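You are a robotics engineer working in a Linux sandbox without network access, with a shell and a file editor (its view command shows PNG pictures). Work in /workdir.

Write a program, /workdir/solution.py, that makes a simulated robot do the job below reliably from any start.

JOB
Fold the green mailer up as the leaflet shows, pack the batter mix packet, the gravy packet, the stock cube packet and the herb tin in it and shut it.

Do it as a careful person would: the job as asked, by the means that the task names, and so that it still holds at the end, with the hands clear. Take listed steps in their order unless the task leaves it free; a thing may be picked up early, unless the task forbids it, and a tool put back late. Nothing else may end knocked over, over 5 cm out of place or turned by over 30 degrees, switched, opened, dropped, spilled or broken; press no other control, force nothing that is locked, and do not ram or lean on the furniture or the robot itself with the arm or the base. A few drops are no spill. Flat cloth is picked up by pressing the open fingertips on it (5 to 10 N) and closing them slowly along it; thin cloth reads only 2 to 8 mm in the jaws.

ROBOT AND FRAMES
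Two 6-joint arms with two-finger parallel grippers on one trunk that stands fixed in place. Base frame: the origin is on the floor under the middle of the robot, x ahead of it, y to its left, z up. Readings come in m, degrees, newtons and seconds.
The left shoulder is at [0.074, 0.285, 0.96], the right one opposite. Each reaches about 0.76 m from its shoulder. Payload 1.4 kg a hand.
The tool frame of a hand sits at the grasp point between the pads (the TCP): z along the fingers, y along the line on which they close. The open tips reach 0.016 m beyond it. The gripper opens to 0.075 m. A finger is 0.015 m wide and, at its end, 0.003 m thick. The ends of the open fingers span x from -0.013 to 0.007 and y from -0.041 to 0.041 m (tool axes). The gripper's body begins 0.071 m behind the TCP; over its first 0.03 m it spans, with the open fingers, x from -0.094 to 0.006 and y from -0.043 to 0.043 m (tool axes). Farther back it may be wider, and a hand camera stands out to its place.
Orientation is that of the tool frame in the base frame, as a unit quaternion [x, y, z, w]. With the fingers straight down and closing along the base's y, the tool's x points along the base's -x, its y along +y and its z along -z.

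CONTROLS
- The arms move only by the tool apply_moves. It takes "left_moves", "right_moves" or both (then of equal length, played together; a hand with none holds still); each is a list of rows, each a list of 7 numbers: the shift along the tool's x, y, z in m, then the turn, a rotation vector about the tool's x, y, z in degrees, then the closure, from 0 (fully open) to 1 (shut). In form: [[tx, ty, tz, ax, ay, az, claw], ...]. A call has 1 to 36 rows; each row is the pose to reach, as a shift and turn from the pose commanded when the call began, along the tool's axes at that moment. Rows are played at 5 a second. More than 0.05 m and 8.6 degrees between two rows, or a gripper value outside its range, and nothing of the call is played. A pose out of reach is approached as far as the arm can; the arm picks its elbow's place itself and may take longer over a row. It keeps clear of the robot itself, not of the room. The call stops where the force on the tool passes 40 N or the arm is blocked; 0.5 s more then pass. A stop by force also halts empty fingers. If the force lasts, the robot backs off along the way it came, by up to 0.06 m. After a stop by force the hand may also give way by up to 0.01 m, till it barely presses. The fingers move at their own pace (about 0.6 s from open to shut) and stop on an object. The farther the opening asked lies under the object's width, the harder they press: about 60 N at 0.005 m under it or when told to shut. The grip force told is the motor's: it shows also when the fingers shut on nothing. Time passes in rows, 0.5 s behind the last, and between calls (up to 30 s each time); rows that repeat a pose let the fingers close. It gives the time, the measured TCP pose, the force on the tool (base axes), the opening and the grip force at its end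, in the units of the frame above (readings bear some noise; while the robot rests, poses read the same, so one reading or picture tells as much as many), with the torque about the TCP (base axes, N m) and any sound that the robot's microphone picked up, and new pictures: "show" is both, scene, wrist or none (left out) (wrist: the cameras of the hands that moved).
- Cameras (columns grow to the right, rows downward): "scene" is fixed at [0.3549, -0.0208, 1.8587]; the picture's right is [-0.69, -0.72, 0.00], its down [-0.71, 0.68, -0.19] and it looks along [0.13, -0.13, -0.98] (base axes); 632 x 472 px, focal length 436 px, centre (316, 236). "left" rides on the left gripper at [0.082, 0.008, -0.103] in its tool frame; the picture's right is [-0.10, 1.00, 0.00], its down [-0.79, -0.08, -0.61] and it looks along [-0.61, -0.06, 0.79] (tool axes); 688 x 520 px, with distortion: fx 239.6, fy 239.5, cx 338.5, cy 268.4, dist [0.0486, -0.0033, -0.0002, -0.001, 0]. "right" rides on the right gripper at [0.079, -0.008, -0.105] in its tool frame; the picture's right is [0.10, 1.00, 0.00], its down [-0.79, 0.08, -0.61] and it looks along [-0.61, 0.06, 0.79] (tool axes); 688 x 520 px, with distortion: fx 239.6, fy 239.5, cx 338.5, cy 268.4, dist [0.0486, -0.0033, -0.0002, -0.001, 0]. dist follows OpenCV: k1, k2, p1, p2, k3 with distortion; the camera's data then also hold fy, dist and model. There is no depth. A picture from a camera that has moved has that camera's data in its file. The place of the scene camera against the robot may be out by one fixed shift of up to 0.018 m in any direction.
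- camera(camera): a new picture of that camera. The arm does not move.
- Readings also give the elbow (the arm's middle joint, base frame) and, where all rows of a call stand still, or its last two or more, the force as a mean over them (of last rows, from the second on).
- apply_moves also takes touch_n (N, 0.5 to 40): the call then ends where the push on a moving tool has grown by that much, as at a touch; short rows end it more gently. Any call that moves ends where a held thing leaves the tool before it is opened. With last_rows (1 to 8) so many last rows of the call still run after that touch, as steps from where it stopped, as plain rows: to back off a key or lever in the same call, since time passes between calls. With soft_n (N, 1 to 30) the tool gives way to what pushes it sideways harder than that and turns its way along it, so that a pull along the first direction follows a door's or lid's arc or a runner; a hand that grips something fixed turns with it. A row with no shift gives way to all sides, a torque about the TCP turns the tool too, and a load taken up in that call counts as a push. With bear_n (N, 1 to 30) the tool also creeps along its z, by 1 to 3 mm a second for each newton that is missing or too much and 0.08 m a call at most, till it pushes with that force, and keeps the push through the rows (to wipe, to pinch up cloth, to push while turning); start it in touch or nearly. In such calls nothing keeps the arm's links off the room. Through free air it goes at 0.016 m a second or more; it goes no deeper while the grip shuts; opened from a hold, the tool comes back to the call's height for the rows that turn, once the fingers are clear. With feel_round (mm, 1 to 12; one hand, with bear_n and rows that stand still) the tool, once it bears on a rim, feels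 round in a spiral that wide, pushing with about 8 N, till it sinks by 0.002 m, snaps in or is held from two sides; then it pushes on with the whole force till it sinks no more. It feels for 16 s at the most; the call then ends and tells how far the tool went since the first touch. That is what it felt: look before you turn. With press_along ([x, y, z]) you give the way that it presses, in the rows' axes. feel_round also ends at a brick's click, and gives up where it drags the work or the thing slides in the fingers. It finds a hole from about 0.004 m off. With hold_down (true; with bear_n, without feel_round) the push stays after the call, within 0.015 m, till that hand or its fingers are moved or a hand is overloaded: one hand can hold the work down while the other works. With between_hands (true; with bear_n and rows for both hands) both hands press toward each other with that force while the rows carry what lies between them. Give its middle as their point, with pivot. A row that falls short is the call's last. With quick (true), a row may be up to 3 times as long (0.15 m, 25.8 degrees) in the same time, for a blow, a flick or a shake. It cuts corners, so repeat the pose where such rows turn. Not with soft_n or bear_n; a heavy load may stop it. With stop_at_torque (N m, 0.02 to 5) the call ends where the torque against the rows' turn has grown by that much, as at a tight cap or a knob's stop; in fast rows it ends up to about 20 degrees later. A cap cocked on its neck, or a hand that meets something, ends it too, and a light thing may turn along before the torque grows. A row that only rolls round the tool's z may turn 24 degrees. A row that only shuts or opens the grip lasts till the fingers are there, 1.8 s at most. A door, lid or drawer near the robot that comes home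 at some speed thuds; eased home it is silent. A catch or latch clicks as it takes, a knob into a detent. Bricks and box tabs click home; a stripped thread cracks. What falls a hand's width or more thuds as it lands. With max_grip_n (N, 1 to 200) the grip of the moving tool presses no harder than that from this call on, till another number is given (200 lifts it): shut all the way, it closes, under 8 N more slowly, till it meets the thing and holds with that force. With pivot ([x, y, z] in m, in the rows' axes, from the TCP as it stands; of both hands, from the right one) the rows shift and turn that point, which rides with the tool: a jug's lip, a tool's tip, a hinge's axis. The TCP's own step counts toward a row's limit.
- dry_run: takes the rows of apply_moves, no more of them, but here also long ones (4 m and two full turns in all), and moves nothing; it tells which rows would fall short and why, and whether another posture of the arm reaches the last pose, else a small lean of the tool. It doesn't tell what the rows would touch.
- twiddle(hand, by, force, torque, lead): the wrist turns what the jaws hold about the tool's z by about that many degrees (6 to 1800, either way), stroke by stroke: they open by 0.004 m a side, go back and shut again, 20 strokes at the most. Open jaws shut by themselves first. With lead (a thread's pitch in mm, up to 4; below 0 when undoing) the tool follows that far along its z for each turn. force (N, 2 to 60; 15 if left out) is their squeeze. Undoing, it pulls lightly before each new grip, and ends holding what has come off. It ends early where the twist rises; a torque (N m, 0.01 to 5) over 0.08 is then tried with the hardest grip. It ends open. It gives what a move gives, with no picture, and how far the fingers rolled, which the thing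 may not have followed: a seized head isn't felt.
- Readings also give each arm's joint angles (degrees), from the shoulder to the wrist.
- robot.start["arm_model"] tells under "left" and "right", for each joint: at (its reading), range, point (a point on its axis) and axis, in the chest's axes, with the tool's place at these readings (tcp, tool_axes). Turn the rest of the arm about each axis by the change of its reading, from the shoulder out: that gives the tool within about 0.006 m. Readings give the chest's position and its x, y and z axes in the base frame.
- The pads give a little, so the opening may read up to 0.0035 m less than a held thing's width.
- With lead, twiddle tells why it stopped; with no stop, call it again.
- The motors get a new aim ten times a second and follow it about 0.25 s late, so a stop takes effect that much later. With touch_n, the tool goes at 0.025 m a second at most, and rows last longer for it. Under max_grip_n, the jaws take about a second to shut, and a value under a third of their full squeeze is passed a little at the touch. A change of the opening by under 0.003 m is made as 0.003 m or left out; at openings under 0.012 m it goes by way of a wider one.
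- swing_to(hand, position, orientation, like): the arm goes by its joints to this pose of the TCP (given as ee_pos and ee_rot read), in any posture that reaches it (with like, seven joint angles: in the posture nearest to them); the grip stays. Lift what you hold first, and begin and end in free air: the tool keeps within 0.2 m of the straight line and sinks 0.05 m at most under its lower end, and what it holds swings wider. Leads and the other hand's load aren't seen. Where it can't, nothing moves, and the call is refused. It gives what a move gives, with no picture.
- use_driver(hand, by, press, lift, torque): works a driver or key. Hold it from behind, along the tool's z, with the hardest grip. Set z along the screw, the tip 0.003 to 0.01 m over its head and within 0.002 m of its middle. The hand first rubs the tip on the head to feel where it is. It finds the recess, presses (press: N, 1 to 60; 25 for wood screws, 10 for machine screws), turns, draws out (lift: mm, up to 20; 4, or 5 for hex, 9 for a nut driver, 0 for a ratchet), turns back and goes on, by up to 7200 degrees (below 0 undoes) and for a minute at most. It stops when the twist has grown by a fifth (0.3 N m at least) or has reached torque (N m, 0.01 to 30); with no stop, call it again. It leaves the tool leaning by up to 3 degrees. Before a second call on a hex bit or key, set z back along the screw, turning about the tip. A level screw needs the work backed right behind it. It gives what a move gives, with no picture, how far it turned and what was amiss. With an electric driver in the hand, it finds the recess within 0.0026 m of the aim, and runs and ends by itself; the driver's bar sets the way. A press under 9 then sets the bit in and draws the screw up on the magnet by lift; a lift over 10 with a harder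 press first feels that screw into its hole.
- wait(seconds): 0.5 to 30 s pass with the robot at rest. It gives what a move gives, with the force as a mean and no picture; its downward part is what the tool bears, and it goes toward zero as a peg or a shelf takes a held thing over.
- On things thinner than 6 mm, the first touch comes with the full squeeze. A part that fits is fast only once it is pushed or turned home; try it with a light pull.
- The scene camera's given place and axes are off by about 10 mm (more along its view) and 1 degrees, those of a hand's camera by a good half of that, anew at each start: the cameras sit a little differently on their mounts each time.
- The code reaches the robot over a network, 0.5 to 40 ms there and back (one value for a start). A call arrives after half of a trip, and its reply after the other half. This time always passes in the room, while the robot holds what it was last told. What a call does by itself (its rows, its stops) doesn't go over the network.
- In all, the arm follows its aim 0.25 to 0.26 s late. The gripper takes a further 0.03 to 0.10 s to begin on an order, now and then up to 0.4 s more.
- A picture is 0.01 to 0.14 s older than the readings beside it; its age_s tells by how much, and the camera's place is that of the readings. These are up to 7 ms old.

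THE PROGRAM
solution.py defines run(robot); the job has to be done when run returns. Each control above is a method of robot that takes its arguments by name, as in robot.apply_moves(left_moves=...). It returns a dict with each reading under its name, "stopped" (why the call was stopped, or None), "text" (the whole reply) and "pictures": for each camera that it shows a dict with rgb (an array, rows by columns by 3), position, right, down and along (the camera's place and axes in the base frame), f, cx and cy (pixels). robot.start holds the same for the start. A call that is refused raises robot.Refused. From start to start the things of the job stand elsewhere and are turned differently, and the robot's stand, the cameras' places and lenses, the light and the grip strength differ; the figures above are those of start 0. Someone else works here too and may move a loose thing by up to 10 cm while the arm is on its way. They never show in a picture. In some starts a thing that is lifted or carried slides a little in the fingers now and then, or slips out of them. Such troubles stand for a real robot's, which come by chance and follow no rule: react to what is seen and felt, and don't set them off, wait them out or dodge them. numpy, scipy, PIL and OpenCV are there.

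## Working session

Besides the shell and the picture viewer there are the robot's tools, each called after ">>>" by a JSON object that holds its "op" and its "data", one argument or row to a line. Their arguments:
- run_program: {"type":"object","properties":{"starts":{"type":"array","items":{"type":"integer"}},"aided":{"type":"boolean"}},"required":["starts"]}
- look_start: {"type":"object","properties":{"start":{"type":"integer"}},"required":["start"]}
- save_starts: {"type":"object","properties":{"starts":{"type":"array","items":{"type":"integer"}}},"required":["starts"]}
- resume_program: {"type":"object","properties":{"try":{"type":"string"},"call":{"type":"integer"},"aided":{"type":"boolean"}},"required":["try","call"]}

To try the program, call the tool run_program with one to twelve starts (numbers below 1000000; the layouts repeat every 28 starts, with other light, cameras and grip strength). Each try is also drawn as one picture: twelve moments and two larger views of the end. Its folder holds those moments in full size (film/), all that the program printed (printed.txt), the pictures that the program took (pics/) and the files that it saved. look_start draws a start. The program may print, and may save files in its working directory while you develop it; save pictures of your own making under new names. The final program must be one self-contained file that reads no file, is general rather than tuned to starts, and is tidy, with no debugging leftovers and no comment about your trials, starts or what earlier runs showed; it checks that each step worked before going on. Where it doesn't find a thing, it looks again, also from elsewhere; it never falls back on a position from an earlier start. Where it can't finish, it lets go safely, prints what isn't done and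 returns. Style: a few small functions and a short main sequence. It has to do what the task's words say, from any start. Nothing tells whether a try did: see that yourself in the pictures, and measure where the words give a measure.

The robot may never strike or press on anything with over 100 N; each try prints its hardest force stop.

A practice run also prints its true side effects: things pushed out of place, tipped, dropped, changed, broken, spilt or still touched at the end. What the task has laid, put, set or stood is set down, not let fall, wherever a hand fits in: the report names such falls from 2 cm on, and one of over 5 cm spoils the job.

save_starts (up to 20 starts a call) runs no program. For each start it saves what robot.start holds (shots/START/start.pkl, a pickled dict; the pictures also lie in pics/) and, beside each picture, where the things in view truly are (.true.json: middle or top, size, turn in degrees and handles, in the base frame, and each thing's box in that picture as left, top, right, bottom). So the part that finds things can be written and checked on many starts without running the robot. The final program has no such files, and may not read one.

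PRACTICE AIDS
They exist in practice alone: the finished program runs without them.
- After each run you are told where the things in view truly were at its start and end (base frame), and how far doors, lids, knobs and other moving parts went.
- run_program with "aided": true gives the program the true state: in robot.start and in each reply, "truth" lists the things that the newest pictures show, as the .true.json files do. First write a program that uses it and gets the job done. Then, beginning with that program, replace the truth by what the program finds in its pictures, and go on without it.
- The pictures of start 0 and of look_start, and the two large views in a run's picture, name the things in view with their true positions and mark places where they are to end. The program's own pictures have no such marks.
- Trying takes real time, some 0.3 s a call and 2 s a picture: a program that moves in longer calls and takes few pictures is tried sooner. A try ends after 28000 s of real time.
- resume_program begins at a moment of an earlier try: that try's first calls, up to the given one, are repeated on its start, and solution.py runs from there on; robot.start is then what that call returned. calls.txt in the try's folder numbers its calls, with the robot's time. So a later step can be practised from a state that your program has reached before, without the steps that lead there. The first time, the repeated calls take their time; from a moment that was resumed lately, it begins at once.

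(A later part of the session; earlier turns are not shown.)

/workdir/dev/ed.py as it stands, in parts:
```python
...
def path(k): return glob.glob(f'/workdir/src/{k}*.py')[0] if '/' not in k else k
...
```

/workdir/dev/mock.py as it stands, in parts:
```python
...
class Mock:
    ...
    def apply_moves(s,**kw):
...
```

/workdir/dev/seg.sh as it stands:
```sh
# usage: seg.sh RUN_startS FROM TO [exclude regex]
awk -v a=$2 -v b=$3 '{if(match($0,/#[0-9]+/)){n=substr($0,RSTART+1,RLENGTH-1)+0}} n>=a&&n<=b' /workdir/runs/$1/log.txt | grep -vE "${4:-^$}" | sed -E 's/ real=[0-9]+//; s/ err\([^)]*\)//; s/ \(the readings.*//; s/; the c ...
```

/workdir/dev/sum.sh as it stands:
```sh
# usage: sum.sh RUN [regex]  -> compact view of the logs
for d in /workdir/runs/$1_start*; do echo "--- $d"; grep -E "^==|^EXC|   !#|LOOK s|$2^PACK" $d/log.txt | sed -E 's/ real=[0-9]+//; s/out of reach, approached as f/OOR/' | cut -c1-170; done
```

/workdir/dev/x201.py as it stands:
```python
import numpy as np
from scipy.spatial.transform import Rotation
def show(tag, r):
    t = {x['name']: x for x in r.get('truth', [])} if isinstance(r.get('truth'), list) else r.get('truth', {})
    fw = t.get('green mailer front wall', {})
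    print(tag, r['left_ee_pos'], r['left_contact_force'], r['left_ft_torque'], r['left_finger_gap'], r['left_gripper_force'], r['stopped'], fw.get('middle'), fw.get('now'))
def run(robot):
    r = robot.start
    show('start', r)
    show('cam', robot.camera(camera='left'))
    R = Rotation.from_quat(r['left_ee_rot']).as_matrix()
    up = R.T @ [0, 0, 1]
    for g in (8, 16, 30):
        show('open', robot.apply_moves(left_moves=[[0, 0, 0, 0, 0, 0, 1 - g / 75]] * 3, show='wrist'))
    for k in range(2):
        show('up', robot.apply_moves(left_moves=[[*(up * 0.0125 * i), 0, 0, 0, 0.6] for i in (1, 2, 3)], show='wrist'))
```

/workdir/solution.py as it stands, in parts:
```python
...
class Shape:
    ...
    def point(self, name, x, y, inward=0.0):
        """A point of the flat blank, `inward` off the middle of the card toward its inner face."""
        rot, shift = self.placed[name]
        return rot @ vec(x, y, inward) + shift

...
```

>>> {"op": "resume_program", "data": {
  "try": "143_start201",
  "call": 190,
  "aided": true
}}

```text
start 201: the program crashed; ended at 274 s after 1 calls; force stops 0; side effects: kit box front is still touched; picture: runs/146_start201/film.png
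truly, at the start (base frame, m): green mailer middle [0.449, 0.132, 0.741], turned -125.0 degrees; batter mix packet middle [0.492, -0.162, 0.755], turned -18.0 degrees; green mailer inside top [0.453, 0.13, 0.743], turned -125.0 degrees; gravy packet middle [0.465, -0.231, 0.754], turned -23.0 degrees; stock cube packet middle [0.438, -0.3, 0.753], turned -19.0 degrees; herb tin middle [0.412, -0.369, 0.754], turned -24.0 degrees; green mailer right front ear middle [0.292, 0.077, 0.741], turned to -0.0 degrees (shut 90.0, open 0.0); small steel tray middle [0.453, -0.263, 0.746], turned -21.0 degrees; green mailer right outer wall middle [0.369, 0.016, 0.741], turned to 0.0 degrees (shut 90.0, open 0.0); green mailer right wall top middle [0.349, -0.014, 0.741], turned to 0.0 degrees (shut 90.0, open 0.0); green mailer right inner wall middle [0.329, -0.043, 0.741], turned to 0.0 degrees (shut 90.0, open 0.0); green mailer front wall middle [0.368, 0.188, 0.741], turned to 0.0 degrees (shut 90.0, open 0.0); green mailer right back ear middle [0.453, -0.034, 0.741], turned to 0.0 degrees (shut 90.0, open 0.0); green mailer right lid wing middle [0.543, -0.08, 0.741], turned to 0.0 degrees (shut 90.0, open 0.0); green mailer back wall middle [0.531, 0.076, 0.741], turned to -0.0 degrees (shut 90.0, open 0.0); green mailer left front ear middle [0.445, 0.299, 0.741], turned to -0.0 degrees (shut 90.0, open 0.0)
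truly, at the end (base frame, m): green mailer middle [0.395, 0.164, 0.742], turned -92.0 degrees; batter mix packet middle [0.492, -0.162, 0.755], turned -18.0 degrees; green mailer inside top [0.399, 0.164, 0.744], turned -92.0 degrees; gravy packet middle [0.465, -0.231, 0.754], turned -23.0 degrees; stock cube packet middle [0.438, -0.3, 0.753], turned -19.0 degrees; herb tin middle [0.412, -0.369, 0.754], turned -24.0 degrees; green mailer front wall middle [0.328, 0.166, 0.775], turned to 88.6 degrees (shut 90.0, open 0.0); green mailer left front ear middle [0.318, 0.298, 0.774], turned to -26.0 degrees (shut 90.0, open 0.0); green mailer left outer wall middle [0.399, 0.305, 0.742], turned to 0.2 degrees (shut 90.0, open 0.0); green mailer left wall top middle [0.4, 0.341, 0.742], turned to 0.2 degrees (shut 90.0, open 0.0); green mailer right front ear middle [0.311, 0.034, 0.774], turned to -25.8 degrees (shut 90.0, open 0.0); green mailer right inner wall middle [0.389, -0.048, 0.742], turned to 0.0 degrees (shut 90.0, open 0.0); green mailer back wall middle [0.489, 0.162, 0.758], turned to 31.8 degrees (shut 90.0, open 0.0); green mailer right wall top middle [0.39, -0.013, 0.742], turned to 0.0 degrees (shut 90.0, open 0.0); green mailer left inner wall middle [0.401, 0.376, 0.743], turned to 0.0 degrees (shut 90.0, open 0.0); green mailer left back ear middle [0.492, 0.297, 0.758], turned to 0.0 degrees (shut 90.0, open 0.0)
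truly, parts that move: green mailer right front ear turns from 90 (shut) to 0 (open) degrees: -0 at the start, -54.6 to -0 on the way, -25.8 at the end; green mailer right outer wall turns from 90 (shut) to 0 (open) degrees: 0 at the start, 0 to 0.3 on the way, 0 at the end; green mailer right wall top turns from 90 (shut) to 0 (open) degrees: 0 at the start, 0 to 0 on the way, 0 at the end; green mailer right inner wall turns from 90 (shut) to 0 (open) degrees: 0 at the start, 0 to 0 on the way, 0 at the end; green mailer front wall turns from 90 (shut) to 0 (open) degrees: 0 at the start, 0 to 154.2 on the way, 88.6 at the end; green mailer right back ear turns from 90 (shut) to 0 (open) degrees: 0 at the start, 0 to 0 on the way, 0 at the end; green mailer right lid wing turns from 90 (shut) to 0 (open) degrees: 0 at the start, 0 to 0 on the way, 0 at the end; green mailer back wall turns from 90 (shut) to 0 (open) degrees: -0 at the start, -0 to 75.9 on the way, 31.8 at the end
start [0.3292, 0.2143, 0.8] [1.4, -0.1, -0.2] [-0.02, -0.02, -0.12] 0.0024 54.4 None None 88.6
Traceback (most recent call last):
  File "solution.py", line 10, in run
    show('cam', robot.camera(camera='left'))
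    ~~~~^^^^^^^^^^^^^^^^^^^^^^^^^^^^^^^^^^^^
  File "solution.py", line 6, in show
    print(tag, r['left_ee_pos'], r['left_contact_force'], r['left_ft_torque'], r['left_finger_gap'], r['left_gripper_force'], r['stopped'], fw.get('middle'), fw.get('now'))
               ~^^^^^^^^^^^^^^^
KeyError: 'left_ee_pos'
```

```bash
cd /workdir; cp solution.py dev/x201.py; cp sol_142.py solution.py; D=runs/$(ls runs | tail -1); python3 - $D <<'E'
from PIL import Image
import glob,sys
fs=sorted(glob.glob(sys.argv[1]+'/pics/*_left.png'))+['runs/145_start201/pics/228_left.png']
s=Image.new('RGB',(480*4,400*2))
for i,f in enumerate(fs[-8:]): s.paste(Image.open(f).crop((250,180,410,313)).resize((480,400),Image.LANCZOS).point(lambda v:255*(v/255)**0.6),(i%4*480,i//4*400))
s.save('view/hang201b.png')
E
sed -n '/    def update/,/^    def locate/p' src/c_track.py | head -90
```

```text
    def update(self, views, unsure, touched):
        """Take in new pictures. Tells whether the model fits them."""
        self.loosen('place', vec(12, 12, 5) if touched else vec(0.5, 0.5, 0.2))
        for crease in set(CREASES) - self.locked:
            self.loosen(crease, 8 if crease in unsure else 3 if touched and abs(self[crease][0]) > 5 else 0.5)
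        for view in views:
            self.take_in(view)
        before = self.state.copy(), self.cover.copy()
        fits = [(self.settle(views, unsure), self.state, self.cover)]
        if fits[0][0] < GOOD_FIT:
            self.state, self.cover = (part.copy() for part in before)
            if views[0].camera != 'scene':
                return False
            self.locate(views, 170, 60)
            fits.append((self.settle(views, unsure), self.state, self.cover))
        share, self.state, self.cover = max((FAIR_FIT, *before), *fits, key=lambda fit: fit[0])
        return share > FAIR_FIT
```

View /workdir/view/hang201b.png

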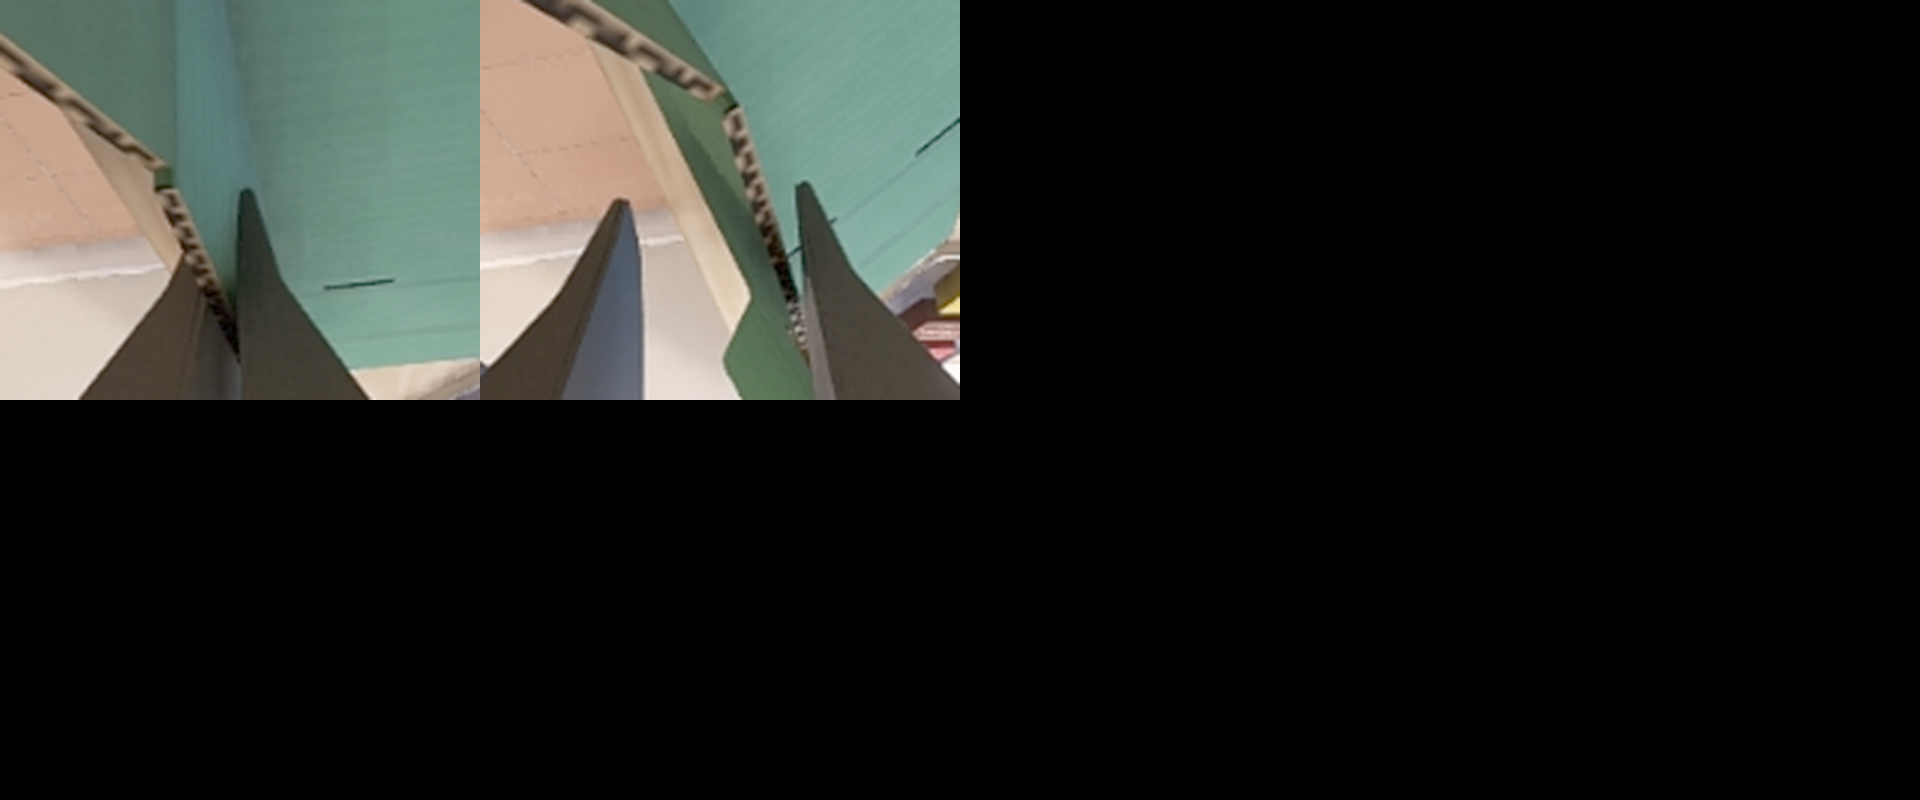

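```bash
cd /workdir; cat > solution.py <<'E'
import numpy as np
from scipy.spatial.transform import Rotation
def show(tag, r):
    t = {x['name']: x for x in r.get('truth', [])} if isinstance(r.get('truth'), list) else r.get('truth', {})
    fw = t.get('green mailer front wall', {})
    print(tag, r['left_ee_pos'], r['left_contact_force'], r['left_finger_gap'], r['stopped'], [v for k, v in fw.items() if isinstance(v, list) and len(v) == 3][:1], fw.get('now'))
def run(robot):
    r = robot.start
    show('start', r)
    R = Rotation.from_quat(r['left_ee_rot']).as_matrix()
    up = R.T @ [0, 0, 1]
    def go(tag, d, c, n=3):
        show(tag, robot.apply_moves(left_moves=[[*(np.array(d) * i / n), 0, 0, 0, c] for i in range(1, n + 1)], show='both'))
    for g in (8, 16, 30):
        go('open', [0, 0, 0], 1 - g / 75)
    go('up', up * 0.04, 0.6)
    go('down', -up * 0.04, 0.6)
    go('deeper', -up * 0.012, 0.6)
    go('up', up * 0.052, 0.6)
    go('down', -up * 0.04, 0.6)
    go('deeper', -up * 0.028, 0.6)
    go('up', up * 0.068, 0.6)
E
```

```text
(no output)
```

>>> {"op": "resume_program", "data": {
  "try": "143_start201",
  "call": 190,
  "aided": true
}}

```text
start 201: the program ran to its end; ended at 286 s after 10 calls; force stops 0; side effects: none; picture: runs/147_start201/film.png
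truly, at the start (base frame, m): green mailer middle [0.449, 0.132, 0.741], turned -125.0 degrees; batter mix packet middle [0.492, -0.162, 0.755], turned -18.0 degrees; green mailer inside top [0.453, 0.13, 0.743], turned -125.0 degrees; gravy packet middle [0.465, -0.231, 0.754], turned -23.0 degrees; stock cube packet middle [0.438, -0.3, 0.753], turned -19.0 degrees; herb tin middle [0.412, -0.369, 0.754], turned -24.0 degrees; green mailer right front ear middle [0.292, 0.077, 0.741], turned to -0.0 degrees (shut 90.0, open 0.0); small steel tray middle [0.453, -0.263, 0.746], turned -21.0 degrees; green mailer right outer wall middle [0.369, 0.016, 0.741], turned to 0.0 degrees (shut 90.0, open 0.0); green mailer right wall top middle [0.349, -0.014, 0.741], turned to 0.0 degrees (shut 90.0, open 0.0); green mailer right inner wall middle [0.329, -0.043, 0.741], turned to 0.0 degrees (shut 90.0, open 0.0); green mailer front wall middle [0.368, 0.188, 0.741], turned to 0.0 degrees (shut 90.0, open 0.0); green mailer right back ear middle [0.453, -0.034, 0.741], turned to 0.0 degrees (shut 90.0, open 0.0); green mailer right lid wing middle [0.543, -0.08, 0.741], turned to 0.0 degrees (shut 90.0, open 0.0); green mailer back wall middle [0.531, 0.076, 0.741], turned to -0.0 degrees (shut 90.0, open 0.0); green mailer left front ear middle [0.445, 0.299, 0.741], turned to -0.0 degrees (shut 90.0, open 0.0)
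truly, at the end (base frame, m): green mailer middle [0.395, 0.164, 0.742], turned -92.0 degrees; batter mix packet middle [0.492, -0.162, 0.755], turned -18.0 degrees; green mailer inside top [0.399, 0.164, 0.743], turned -92.0 degrees; gravy packet middle [0.465, -0.231, 0.754], turned -23.0 degrees; stock cube packet middle [0.438, -0.3, 0.753], turned -19.0 degrees; herb tin middle [0.412, -0.369, 0.754], turned -24.0 degrees; green mailer front wall middle [0.327, 0.166, 0.774], turned to 87.4 degrees (shut 90.0, open 0.0); green mailer left front ear middle [0.317, 0.298, 0.772], turned to -26.0 degrees (shut 90.0, open 0.0); green mailer left outer wall middle [0.399, 0.305, 0.742], turned to 0.1 degrees (shut 90.0, open 0.0); green mailer right front ear middle [0.31, 0.034, 0.772], turned to -25.8 degrees (shut 90.0, open 0.0); green mailer left wall top middle [0.4, 0.341, 0.742], turned to 0.2 degrees (shut 90.0, open 0.0); green mailer right inner wall middle [0.389, -0.048, 0.742], turned to 0.0 degrees (shut 90.0, open 0.0); green mailer right wall top middle [0.39, -0.013, 0.742], turned to 0.0 degrees (shut 90.0, open 0.0); green mailer back wall middle [0.489, 0.162, 0.759], turned to 31.8 degrees (shut 90.0, open 0.0); green mailer right outer wall middle [0.391, 0.023, 0.742], turned to 0.0 degrees (shut 90.0, open 0.0); green mailer left back ear middle [0.491, 0.297, 0.758], turned to 0.0 degrees (shut 90.0, open 0.0)
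truly, parts that move: green mailer right front ear turns from 90 (shut) to 0 (open) degrees: -0 at the start, -25.8 to -0 on the way, -25.8 at the end; green mailer right outer wall turns from 90 (shut) to 0 (open) degrees: 0 at the start, 0 to 0 on the way, 0 at the end; green mailer right wall top turns from 90 (shut) to 0 (open) degrees: 0 at the start, 0 to 0 on the way, 0 at the end; green mailer right inner wall turns from 90 (shut) to 0 (open) degrees: 0 at the start, 0 to 0 on the way, 0 at the end; green mailer front wall turns from 90 (shut) to 0 (open) degrees: 0 at the start, 0 to 88.6 on the way, 87.4 at the end; green mailer right back ear turns from 90 (shut) to 0 (open) degrees: 0 at the start, 0 to 0 on the way, 0 at the end; green mailer right lid wing turns from 90 (shut) to 0 (open) degrees: 0 at the start, 0 to 0 on the way, 0 at the end; green mailer back wall turns from 90 (shut) to 0 (open) degrees: -0 at the start, -0 to 31.8 on the way, 31.8 at the end
start [0.3292, 0.2143, 0.8] [1.4, -0.1, -0.2] 0.0024 None [[0.328, 0.166, 0.775]] 88.6
open [0.3292, 0.2144, 0.8] [1.5, -0.5, -0.5] 0.0089 None [[0.327, 0.166, 0.774]] 87.4
open [0.3292, 0.2145, 0.8] [0.9, 0.0, -0.9] 0.0159 None [[0.327, 0.166, 0.774]] 87.4
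open [0.3292, 0.2146, 0.8] [1.2, -0.2, -0.5] 0.0299 None [[0.327, 0.166, 0.774]] 87.4
up [0.3274, 0.2145, 0.8351] [0.0, -0.9, -0.6] 0.0299 None [[0.327, 0.166, 0.774]] 87.4
down [0.3284, 0.2145, 0.8079] [-0.3, 0.6, -0.2] 0.0299 None [[0.327, 0.166, 0.774]] 87.4
deeper [0.3325, 0.2143, 0.7967] [1.0, -0.1, 1.5] 0.0299 None [[0.327, 0.166, 0.774]] 87.4
up [0.3294, 0.2143, 0.8342] [1.2, 0.2, -0.5] 0.0299 None [[0.327, 0.166, 0.774]] 87.4
down [0.3295, 0.2138, 0.8078] [0.4, 0.3, 1.0] 0.0299 None [[0.327, 0.166, 0.774]] 87.4
deeper [0.3306, 0.2141, 0.7799] [0.0, 0.1, 1.8] 0.0299 None [[0.327, 0.166, 0.774]] 87.4
up [0.3319, 0.2137, 0.8362] [-0.2, -0.2, -1.5] 0.0299 None [[0.327, 0.166, 0.774]] 87.4
```

```bash
cd /workdir; cp solution.py dev/x201.py; cp sol_142.py solution.py
```

```text
(no output)
```

```bash
cd /workdir; python3 - <<'E'
s=open('dev/x201.py').read()
s=s[:s.index("    for g in (8")]+'''    go('open', [0, 0, 0], 0.6)
    go('up', up * 0.075, 0.6)
    go('down', -up * 0.075, 0.6)
    go('deeper', -up * 0.02, 0.6)
    go('up', up * 0.06, 0.6)
    go('down', -up * 0.04, 0.6)
    go('wide', [0, 0, 0], 0.2)
    go('up', up * 0.04, 0.2)
    go('down', -up * 0.04, 0.2)
    go('shut', [0, 0, 0], 1, 6)
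    for g in (8, 30):
        go('open', [0, 0, 0], 1 - g / 75)
    go('up', up * 0.04, 0.6)
'''
open('solution.py','w').write(s)
E
```

```text
(no output)
```

>>> {"op": "resume_program", "data": {
  "try": "143_start201",
  "call": 190,
  "aided": true
}}

```text
start 201: the program ran to its end; ended at 291 s after 13 calls; force stops 0; side effects: kit box front is still touched; picture: runs/148_start201/film.png
truly, at the start (base frame, m): green mailer middle [0.449, 0.132, 0.741], turned -125.0 degrees; batter mix packet middle [0.492, -0.162, 0.755], turned -18.0 degrees; green mailer inside top [0.453, 0.13, 0.743], turned -125.0 degrees; gravy packet middle [0.465, -0.231, 0.754], turned -23.0 degrees; stock cube packet middle [0.438, -0.3, 0.753], turned -19.0 degrees; herb tin middle [0.412, -0.369, 0.754], turned -24.0 degrees; green mailer right front ear middle [0.292, 0.077, 0.741], turned to -0.0 degrees (shut 90.0, open 0.0); small steel tray middle [0.453, -0.263, 0.746], turned -21.0 degrees; green mailer right outer wall middle [0.369, 0.016, 0.741], turned to 0.0 degrees (shut 90.0, open 0.0); green mailer right wall top middle [0.349, -0.014, 0.741], turned to 0.0 degrees (shut 90.0, open 0.0); green mailer right inner wall middle [0.329, -0.043, 0.741], turned to 0.0 degrees (shut 90.0, open 0.0); green mailer front wall middle [0.368, 0.188, 0.741], turned to 0.0 degrees (shut 90.0, open 0.0); green mailer right back ear middle [0.453, -0.034, 0.741], turned to 0.0 degrees (shut 90.0, open 0.0); green mailer right lid wing middle [0.543, -0.08, 0.741], turned to 0.0 degrees (shut 90.0, open 0.0); green mailer back wall middle [0.531, 0.076, 0.741], turned to -0.0 degrees (shut 90.0, open 0.0); green mailer left front ear middle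 [0.445, 0.299, 0.741], turned to -0.0 degrees (shut 90.0, open 0.0)
truly, at the end (base frame, m): green mailer middle [0.384, 0.162, 0.774], turned -88.0 degrees; batter mix packet middle [0.492, -0.162, 0.755], turned -18.0 degrees; green mailer inside top [0.388, 0.162, 0.774], turned -88.0 degrees; gravy packet middle [0.465, -0.231, 0.754], turned -23.0 degrees; stock cube packet middle [0.438, -0.3, 0.753], turned -19.0 degrees; herb tin middle [0.412, -0.369, 0.754], turned -24.0 degrees; green mailer front wall middle [0.333, 0.16, 0.838], turned to 73.1 degrees (shut 90.0, open 0.0); green mailer left front ear middle [0.316, 0.292, 0.84], turned to -26.0 degrees (shut 90.0, open 0.0); green mailer right front ear middle [0.324, 0.028, 0.84], turned to -25.8 degrees (shut 90.0, open 0.0); green mailer left outer wall middle [0.38, 0.303, 0.775], turned to 0.6 degrees (shut 90.0, open 0.0); green mailer left wall top middle [0.379, 0.338, 0.775], turned to 0.2 degrees (shut 90.0, open 0.0); green mailer right inner wall middle [0.391, -0.05, 0.775], turned to 0.0 degrees (shut 90.0, open 0.0); green mailer right wall top middle [0.39, -0.015, 0.774], turned to 0.0 degrees (shut 90.0, open 0.0); green mailer right outer wall middle [0.388, 0.021, 0.774], turned to 0.0 degrees (shut 90.0, open 0.0); green mailer left inner wall middle [0.379, 0.374, 0.776], turned to 0.0 degrees (shut 90.0, open 0.0); green mailer back wall middle [0.475, 0.164, 0.742], turned to 29.9 degrees (shut 90.0, open 0.0)
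truly, parts that move: green mailer right front ear turns from 90 (shut) to 0 (open) degrees: -0 at the start, -25.8 to -0 on the way, -25.8 at the end; green mailer right outer wall turns from 90 (shut) to 0 (open) degrees: 0 at the start, 0 to 0 on the way, 0 at the end; green mailer right wall top turns from 90 (shut) to 0 (open) degrees: 0 at the start, 0 to 0 on the way, 0 at the end; green mailer right inner wall turns from 90 (shut) to 0 (open) degrees: 0 at the start, 0 to 0 on the way, 0 at the end; green mailer front wall turns from 90 (shut) to 0 (open) degrees: 0 at the start, 0 to 89.9 on the way, 73.1 at the end; green mailer right back ear turns from 90 (shut) to 0 (open) degrees: 0 at the start, 0 to 0 on the way, 0 at the end; green mailer right lid wing turns from 90 (shut) to 0 (open) degrees: 0 at the start, 0 to 0 on the way, 0 at the end; green mailer back wall turns from 90 (shut) to 0 (open) degrees: -0 at the start, -0 to 31.9 on the way, 29.9 at the end
start [0.3292, 0.2143, 0.8] [1.4, -0.1, -0.2] 0.0024 None [[0.328, 0.166, 0.775]] 88.6
open [0.3292, 0.2144, 0.8] [1.5, -0.5, -0.5] 0.0304 None [[0.337, 0.166, 0.801]] 87.5
up [0.3331, 0.214, 0.8693] [0.0, 0.8, -1.1] 0.0304 None [[0.336, 0.162, 0.842]] 81.8
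down [0.3252, 0.2157, 0.806] [0.2, -0.7, 0.1] 0.0305 None [[0.324, 0.162, 0.822]] 85.5
deeper [0.3308, 0.2147, 0.7884] [1.4, 0.2, 1.4] 0.0305 None [[0.323, 0.163, 0.803]] 86.2
up [0.33, 0.2145, 0.8354] [-1.5, 0.1, -0.8] 0.0305 None [[0.333, 0.16, 0.838]] 82.5
down [0.3273, 0.215, 0.8064] [0.1, 0.4, 0.7] 0.0305 None [[0.327, 0.161, 0.822]] 86.1
wide [0.3299, 0.2154, 0.8066] [-0.5, 0.2, 1.0] 0.0605 None [[0.329, 0.161, 0.823]] 86.4
up [0.3256, 0.2146, 0.8347] [0.3, -0.1, -1.0] 0.0605 None [[0.342, 0.162, 0.838]] 86.2
down [0.3283, 0.2142, 0.8082] [0.0, -0.8, 0.8] 0.0605 None [[0.333, 0.162, 0.825]] 89.9
shut [0.3388, 0.2134, 0.8095] [-0.5, -0.4, 4.1] 0.0097 None [[0.338, 0.161, 0.824]] 72.7
open [0.3392, 0.2136, 0.81] [-0.8, -0.1, 1.8] 0.0099 None [[0.338, 0.161, 0.823]] 73.0
open [0.3391, 0.2133, 0.81] [0.2, 0.3, 0.9] 0.0299 None [[0.338, 0.161, 0.824]] 73.3
up [0.3262, 0.2145, 0.8342] [0.1, -0.8, -1.5] 0.0299 None [[0.333, 0.16, 0.838]] 73.1
```

```bash
cd /workdir; cp solution.py dev/x201b.py; cp sol_142.py solution.py
```

```text
(no output)
```

```bash
cd /workdir; grep -n "pack_item\|STEP pack" runs/144_start205/log.txt runs/144_start184/log.txt runs/144_start204/log.txt | grep "==" | cut -c1-90; grep -l "tin didn't" runs/14[01]_*/printed.txt runs/13*/printed.txt; grep -h "didn't get" runs/1[2-4]*/printed.txt | sort | uniq -c; ITEMS=1 bash dev/seg.sh 144_start205 575 640 | grep -v "carry_mailer\|grip" | cut -c1-130
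```

```text
runs/144_start205/log.txt:253:== #571 STEP pack the packets and the tin t=790 real=1765
runs/144_start205/log.txt:263:== #585 pack_item gravy 0 t=810 real=1797
runs/144_start184/log.txt:218:== #516 STEP pack the packets and the tin t=734 real=1519
runs/144_start184/log.txt:227:== #530 pack_item gravy 0 t=759 real=1556
runs/144_start184/log.txt:258:== #602 pack_item stock 0 t=858 real=1710
runs/144_start184/log.txt:276:== #639 pack_item batte 0 t=904 real=1777
runs/144_start184/log.txt:297:== #682 pack_item herb  0 t=957 real=1848
runs/144_start204/log.txt:192:== #476 STEP pack the packets and the tin t=650 real=1377
runs/144_start204/log.txt:202:== #490 pack_item gravy 0 t=668 real=1410
runs/144_start204/log.txt:232:== #558 pack_item stock 0 t=754 real=1548
runs/144_start204/log.txt:252:== #599 pack_item batte 0 t=801 real=1622
runs/144_start204/log.txt:273:== #642 pack_item herb  0 t=853 real=1697
runs/140_start178/printed.txt
runs/141_start167/printed.txt
runs/132_start73/printed.txt
runs/134_start128/printed.txt
runs/137_start134/printed.txt
runs/137_start140/printed.txt
      3 Stopped in pack_item: the batter mix packet didn't get to its place
      4 Stopped in pack_item: the gravy packet didn't get to its place
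      9 Stopped in pack_item: the herb tin didn't get to its place
      1 Stopped in pack_item: the stock cube packet didn't get to its place
#576 FIND r stock 0.25/0.34
#577 FIND s stock 0.11/0.18
#579 FIND r stock 0.81/0.78 at(403 -27 22 8)
#581 FIND r batte 0.02/0.06
#582 FIND s batte 0.89/0.69 at(418 -172 25 9)
#584 FIND r herb  0.86/0.86 at(398 53 23 8)
#585 FIND s herb  0.57/0.80 at(363 -138 43 3)
== #585 pack_item gravy 0 t=810
#587 FIND r gravy 0.09/0.09
#588 FIND s gravy 0.93/0.85 at(406 -98 24 3)
#591 LOOK l 0.83 d(0 0 0)
#613 LOOK slr 0.74 at(384 67 -89)
#615 LOOK r 0.76 d(1 0 -1)
#617 FIND r gravy 0.12/0.10
#618 FIND s gravy 0.04/0.29
#620 FIND r gravy 0.32/0.55
#621 FIND s gravy 0.03/0.16
#623 FIND r gravy 0.05/0.13
#624 FIND s gravy 0.03/0.27
#626 FIND r gravy 0.03/0.05
#627 FIND s gravy 0.03/0.03
#629 FIND r gravy 0.54/0.64
#630 FIND s gravy 0.03/0.30
EXC Unfinished("the gravy packet isn't to be seen") [('repeat', 988), ('pack_item', 1942), ('reach_for', 1930), ('search', 1774)]
```

```bash
cd /workdir; python3 - <<'E'
from PIL import Image, ImageDraw
import glob,os
fs=sorted(glob.glob('runs/144_start205/pics/*.png'),key=lambda f:int(os.path.basename(f).split('_')[0]))[-10:]
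fs=[f for f in fs if 'right' in f]+[fs[-1]]
W,H=560,423
sheet=Image.new('RGB',(W*3,H*2))
for i,f in enumerate(fs):
    im=Image.open(f).convert('RGB').resize((W,H)); ImageDraw.Draw(im).text((3,3),os.path.basename(f),fill=(255,255,0))
    sheet.paste(im,(i%3*W,i//3*H))
sheet.save('view/search205.png')
E
```

```text
(no output)
```

View /workdir/view/search205.png

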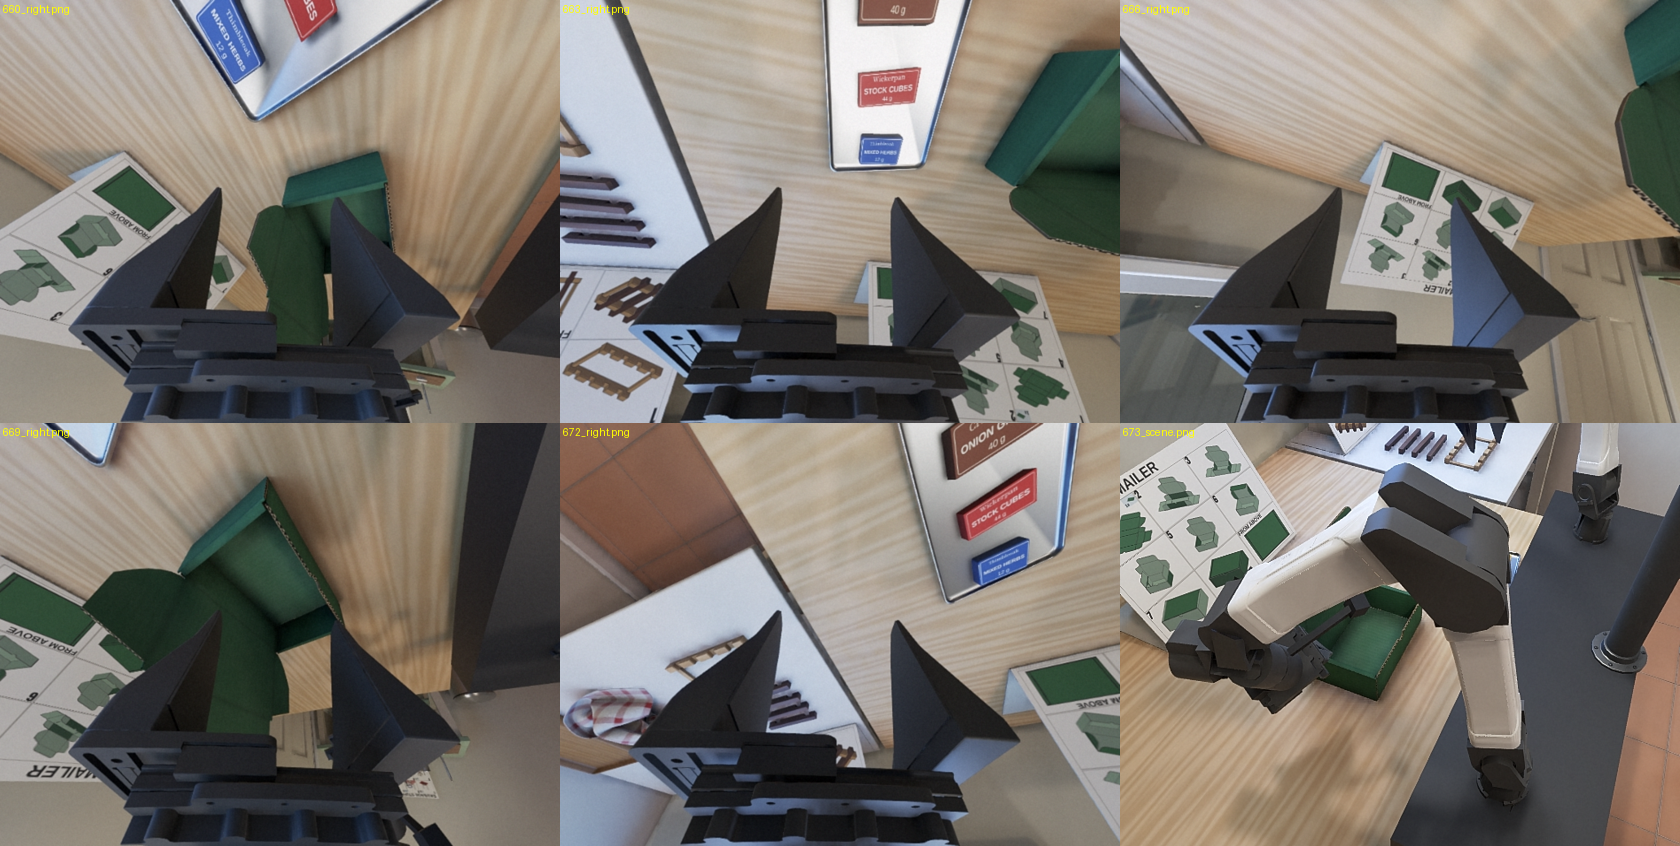

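```bash
cd /workdir; for r in 140_start178 141_start167 132_start73 137_start134 137_start140; do echo "=== $r"; awk '/pack_item herb  0/{p=1} /pack_item herb  1/{p=0} p' runs/$r/log.txt | grep -v "carry_mailer\|LOOK\|grip_front\|FIND s" | sed -E 's/ real=[0-9]+//; s/ err\([^)]*\)//; s/ \(the readings.*//; s/; the commanded.*//; s/ (batte|gravy|stock)\([^)]*\)//g' | tail -9 | cut -c1-150; done; sed -n 1,30p dev/packmc.py
```

```text
=== 140_start178
#793 FIND r herb  0.95/0.86 at(251 238 23 20)
#796 lower r(259 235 38) e(0 1 -3) F(1 -3 0) g57 
#801 lower r(250 239 13) e(-1 0 9) F(2 -4 7) g57 
#802 pick_up r(249 242 15) e(-2 3 0) F(1 -1 0) g57 
#803 grip r(249 242 15) e(-2 3 0) F(1 -2 0) g42
#804 pick_up r(252 235 61) e(1 -3 -8) F(-1 0 -2) g42 herb (590 -80 59 112 2) 
   !#805 stopped stopped in row 6 (right hand): the held thing left the tool
#806 travel<carry_in r(192 -10 106) e(2 0 -4) F(1 -2 -1) g0 herb (528 -89 14 78 0) 
PACK #813 herb  False true(261 166 13 y-13 t0)
=== 141_start167
#649 FIND r herb  0.00/0.00
#652 FIND r herb  0.87/0.71 at(460 -149 23 67)
#655 lower r(460 -148 40) e(-1 -1 -2) F(-2 0 1) g57 
#660 lower r(460 -148 4) e(0 1 0) F(-1 1 4) g57 
#661 pick_up r(459 -149 4) e(-1 1 -1) F(-1 1 2) g57 
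#662 grip r(459 -149 4) e(-1 0 -1) F(0 0 0) g40
   !#663 stopped stopped in row 5 (right hand): the held thing left the tool
#664 pick_up r(458 -150 61) e(-2 -1 0) F(0 1 -1) g11 herb (255 -395 14 -13 0) 
PACK #672 herb  False true(464 -143 13 y76 t0)
=== 132_start73
#703 FIND r herb  0.94/0.75 at(317 8 23 -0)
#705 FIND r herb  0.88/0.75 at(317 6 23 -0)
#708 lower r(311 7 39) e(-1 1 -2) F(0 0 0) g57 
#713 lower r(316 6 10) e(-1 0 6) F(-1 -1 12) g57 
#714 pick_up r(317 6 11) e(-1 0 -1) F(-1 -1 10) g57 
#715 grip r(317 12 11) e(0 6 -1) F(-1 0 1) g40 herb (382 -206 14 -89 1)
   !#716 stopped stopped in row 5 (right hand): the held thing left the tool
#717 pick_up r(320 4 65) e(2 -2 -2) F(0 1 -1) g17 herb (374 -179 18 -128 7) 
PACK #725 herb  False true(295 6 17 y-39 t7)
=== 137_start134
#683 FIND r herb  0.86/0.78 at(460 175 23 89)
#685 FIND r herb  0.85/0.80 at(460 172 23 97)
#688 lower r(460 163 37) e(-1 -3 -4) F(0 -3 1) g57 
#693 lower r(459 175 3) e(-1 2 -1) F(0 -1 1) g57 
#694 pick_up r(460 175 5) e(0 3 -1) F(-1 -2 1) g57 
#695 grip r(459 175 5) e(-1 3 -1) F(0 -1 0) g40
   !#696 stopped stopped in row 5 (right hand): the held thing left the tool
#697 pick_up r(459 172 61) e(-2 0 0) F(0 1 0) g6 herb (567 -375 14 6 0) 
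PACK #705 herb  False true(460 160 13 y-87 t0)
=== 137_start140
#660 FIND r herb  0.92/0.81 at(296 22 23 130)
#662 FIND r herb  0.88/0.78 at(297 23 23 130)
#665 lower r(300 18 39) e(0 0 -2) F(1 1 1) g57 
#670 lower r(296 24 3) e(-1 1 -1) F(-1 0 3) g57 
#671 pick_up r(296 24 3) e(-1 1 -2) F(1 0 0) g57 
#672 grip r(296 24 3) e(0 1 -2) F(0 1 0) g40
   !#673 stopped stopped in row 5 (right hand): the held thing left the tool
#674 pick_up r(297 21 59) e(0 -2 -1) F(1 1 -1) g18 herb (394 -246 14 -147 0) 
PACK #682 herb  False true(305 14 13 y-56 t0)
"""offline: python3 packmc.py FROM TO  - clearance of the right arm from the mailer while packing"""
import sys,os,pickle,importlib.util,json,glob,numpy as np
os.environ['OMP_NUM_THREADS']='1'
sp=importlib.util.spec_from_file_location('sol',os.environ.get('CORE','/workdir/dev/core.py')); S=importlib.util.module_from_spec(sp); sp.loader.exec_module(S)
vec=S.vec
def things(s):
    out={}
    for f in glob.glob(f'/workdir/shots/{s}/**/*.true.json',recursive=True):
        d=json.load(open(f)); d=d if isinstance(d,list) else d.get('things',d)
        out.update({t['name']:t for t in d})
    return out
def load():
    own,arms,T,*_=pickle.load(open('/workdir/runs/123_start66/st/468.pkl','rb'))
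    class R: start=own['reply']
    rig=S.Rig(R); rig.__dict__.update(own); rig.tracker.__dict__.update(T); rig.set_in={}
    return rig
W={}; G={}
def tag():
    fr=sys._getframe(2); n=[]
    while fr:
        if fr.f_code.co_name in('close_in','search','draw_nearer','pick_up','carry_in','set_down','look_inside','stand_back'): n.append(fr.f_code.co_name)
        fr=fr.f_back
    return n[0] if n else '?'
_order=S.Arm.order
def order(a,aim):
    r=_order(a,aim)
    if a.hand=='right':
        m,rad=S.arm_balls('right',a.joints+a.errors(a.joints),G.get('open') or a.gap); t=tag()
        if t!='set_down':
            d=(a.rig.tracker.shape().distance(m)-rad).min(); k=(G['it'].name[:4],t); W[k]=min(W.get(k,99),d); G['w']=min(G.get('w',99),d)
```

```bash
cd /workdir; sed -n '/^class View/,/^class Tracker/p' src/c_track.py | head -70; grep -n "^def lean" -A6 src/a_base.py; grep -n "^def joints_for\|^def joint_room\|^def arm_balls\|^TRUNK\|^FINGERTIP\|^GOOD_FIT\|FAIR_FIT =" src/*.py
```

```text
class View:
    """A picture with the readings that go with it."""

    def __init__(self, camera, picture, reply):
        self.camera, self.rgb = camera, picture['rgb']
        self.green, self.tint = greenness(self.rgb)
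        self.focal = vec(picture['f'], picture.get('fy', picture['f']))
        self.centre = vec(picture['cx'], picture['cy'])
        self.distortion = vec(*picture.get('dist', np.zeros(5)))
        axes = Rotation.from_matrix(vec(picture['right'], picture['down'], picture['along']).T).as_matrix()
        self.given = Lens(vec(*picture['position']) * 1000, axes)
        self.joints = {hand: read_joints(reply, hand) for hand in SIDE}
        self.gaps = {hand: reply[hand + '_finger_gap'] * 1000 for hand in SIDE}

    def pixels(self, lens, points):
        local = (points - lens.eye) @ lens.axes
        flat = local[..., :2] / np.maximum(local[..., 2:], 1)
        k1, k2, p1, p2, _ = self.distortion
        square = np.minimum(np.sum(flat ** 2, axis=-1, keepdims=True), 6)
        bent = flat * (1 + k1 * square + k2 * square ** 2 + 2 * np.clip(flat, -3, 3) @ [[p2], [p1]]) + square * [p2, p1]
        return bent * self.focal + self.centre

    def shows(self, lens, balls, points):
        """Which of the points lie in the picture, and not behind an arm."""
        pixels, sight = self.pixels(lens, points), unit(points - lens.eye)
        middles, radii = balls
        along = np.clip(sight @ (middles - lens.eye).T, 0, np.linalg.norm(points - lens.eye, axis=1)[:, None])
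        clear = np.linalg.norm(lens.eye + along[..., None] * sight[:, None] - middles, axis=2) > radii
        inside = (pixels > 4) & (pixels < vec(*self.green.shape[::-1]) - 4)
        return inside.all(axis=1) & clear.all(axis=1) & (sight @ lens.axes[:, 2] > 0.3)

    def green_within(self, lens, outlines):
        """For each of several sets of outlines, by how many pixels the green within them outweighs the wood."""
        evidence = cv2.resize(np.float32(self.green > 0.07) - (self.green < -0.04), None, None, 0.25, 0.25, cv2.INTER_AREA)
        scores = []
        for polygons in zip(*(np.int32(np.clip(self.pixels(lens, outline), -9999, 9999) / 4) for outline in outlines)):
            covered = np.zeros_like(evidence)
            for polygon in polygons:
                cv2.fillConvexPoly(covered, polygon, 1)
            scores.append(np.vdot(covered, evidence))
        return 16 * vec(*scores)

    def edges(self, lens, shape, balls, chosen=slice(None)):
        """The points of the rim at which green should end in this picture.

        `across` is a step of about a pixel off the card; `open` marks those with no card behind.
        """
        panel, flat, outward, cut = (part[chosen] for part in RIM)
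        rots = shape.rots[panel]
        points = np.einsum('nij,nj->ni', rots, flat) + shape.shifts[panel]
        outward, normal = np.einsum('nij,nj->ni', rots, outward), rots[:, :, 2]
        normal = normal * np.sign(np.sum(normal * (lens.eye - points), axis=1, keepdims=True))
        points = points + normal * CARD / 2
        reach = np.linalg.norm(points - lens.eye, axis=1)
        sight = (points - lens.eye) / reach[:, None]
        across = unit(np.cross(sight, np.cross(normal, outward)))
        across *= np.sign(np.sum(across * outward, axis=1, keepdims=True))
        pixel = reach / self.focal[0]
        cut_width = -CARD * np.sum(across * normal, axis=1) / pixel
        across *= pixel[:, None]
        is_open = np.isinf(shape.first_hit(lens.eye, points + across * (3 + 4 / pixel[:, None])))
        seen = self.shows(lens, balls, points) & (is_open | (cut & (cut_width > 1.2)))
        seen &= (1 - shape.first_hit(lens.eye, points)) * reach < 1
        seen &= np.isfinite(shape.first_hit(lens.eye, points - across * (2 + 1 / pixel[:, None])))
        points = points + ~cut[:, None] * outward * CARD / 2
        return Edges(panel[seen], points[seen], across[seen], is_open[seen])

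    def edge_strength(self, lens, edges, radius):
        """Steps across each edge, and how plainly green ends at each of them."""
        start = self.pixels(lens, edges.points)
89:def lean(roll, toward=0, tilt=0):
90-    """Fingers down, their sloping side facing `roll`, their tips swung `toward` a heading."""
91-    return turn(np.cross(heading(toward), UP) * tilt) @ rz(roll) @ FINGERS_DOWN
92-
93-
94-# ---------------------------------------------------------------- the arms' build
95-
src/a_base.py:101:FINGERTIP = vec(-3, 0, 16)
src/a_base.py:103:TRUNK = vec((-70, -430, 830), (170, 430, 890))
src/a_base.py:122:def joints_for(hand, tcp, rot):
src/a_base.py:137:def joint_room(joints):
src/a_base.py:170:def arm_balls(hand, joints, gap):
src/c_track.py:126:GOOD_FIT, FAIR_FIT = 0.55, 0.42
```

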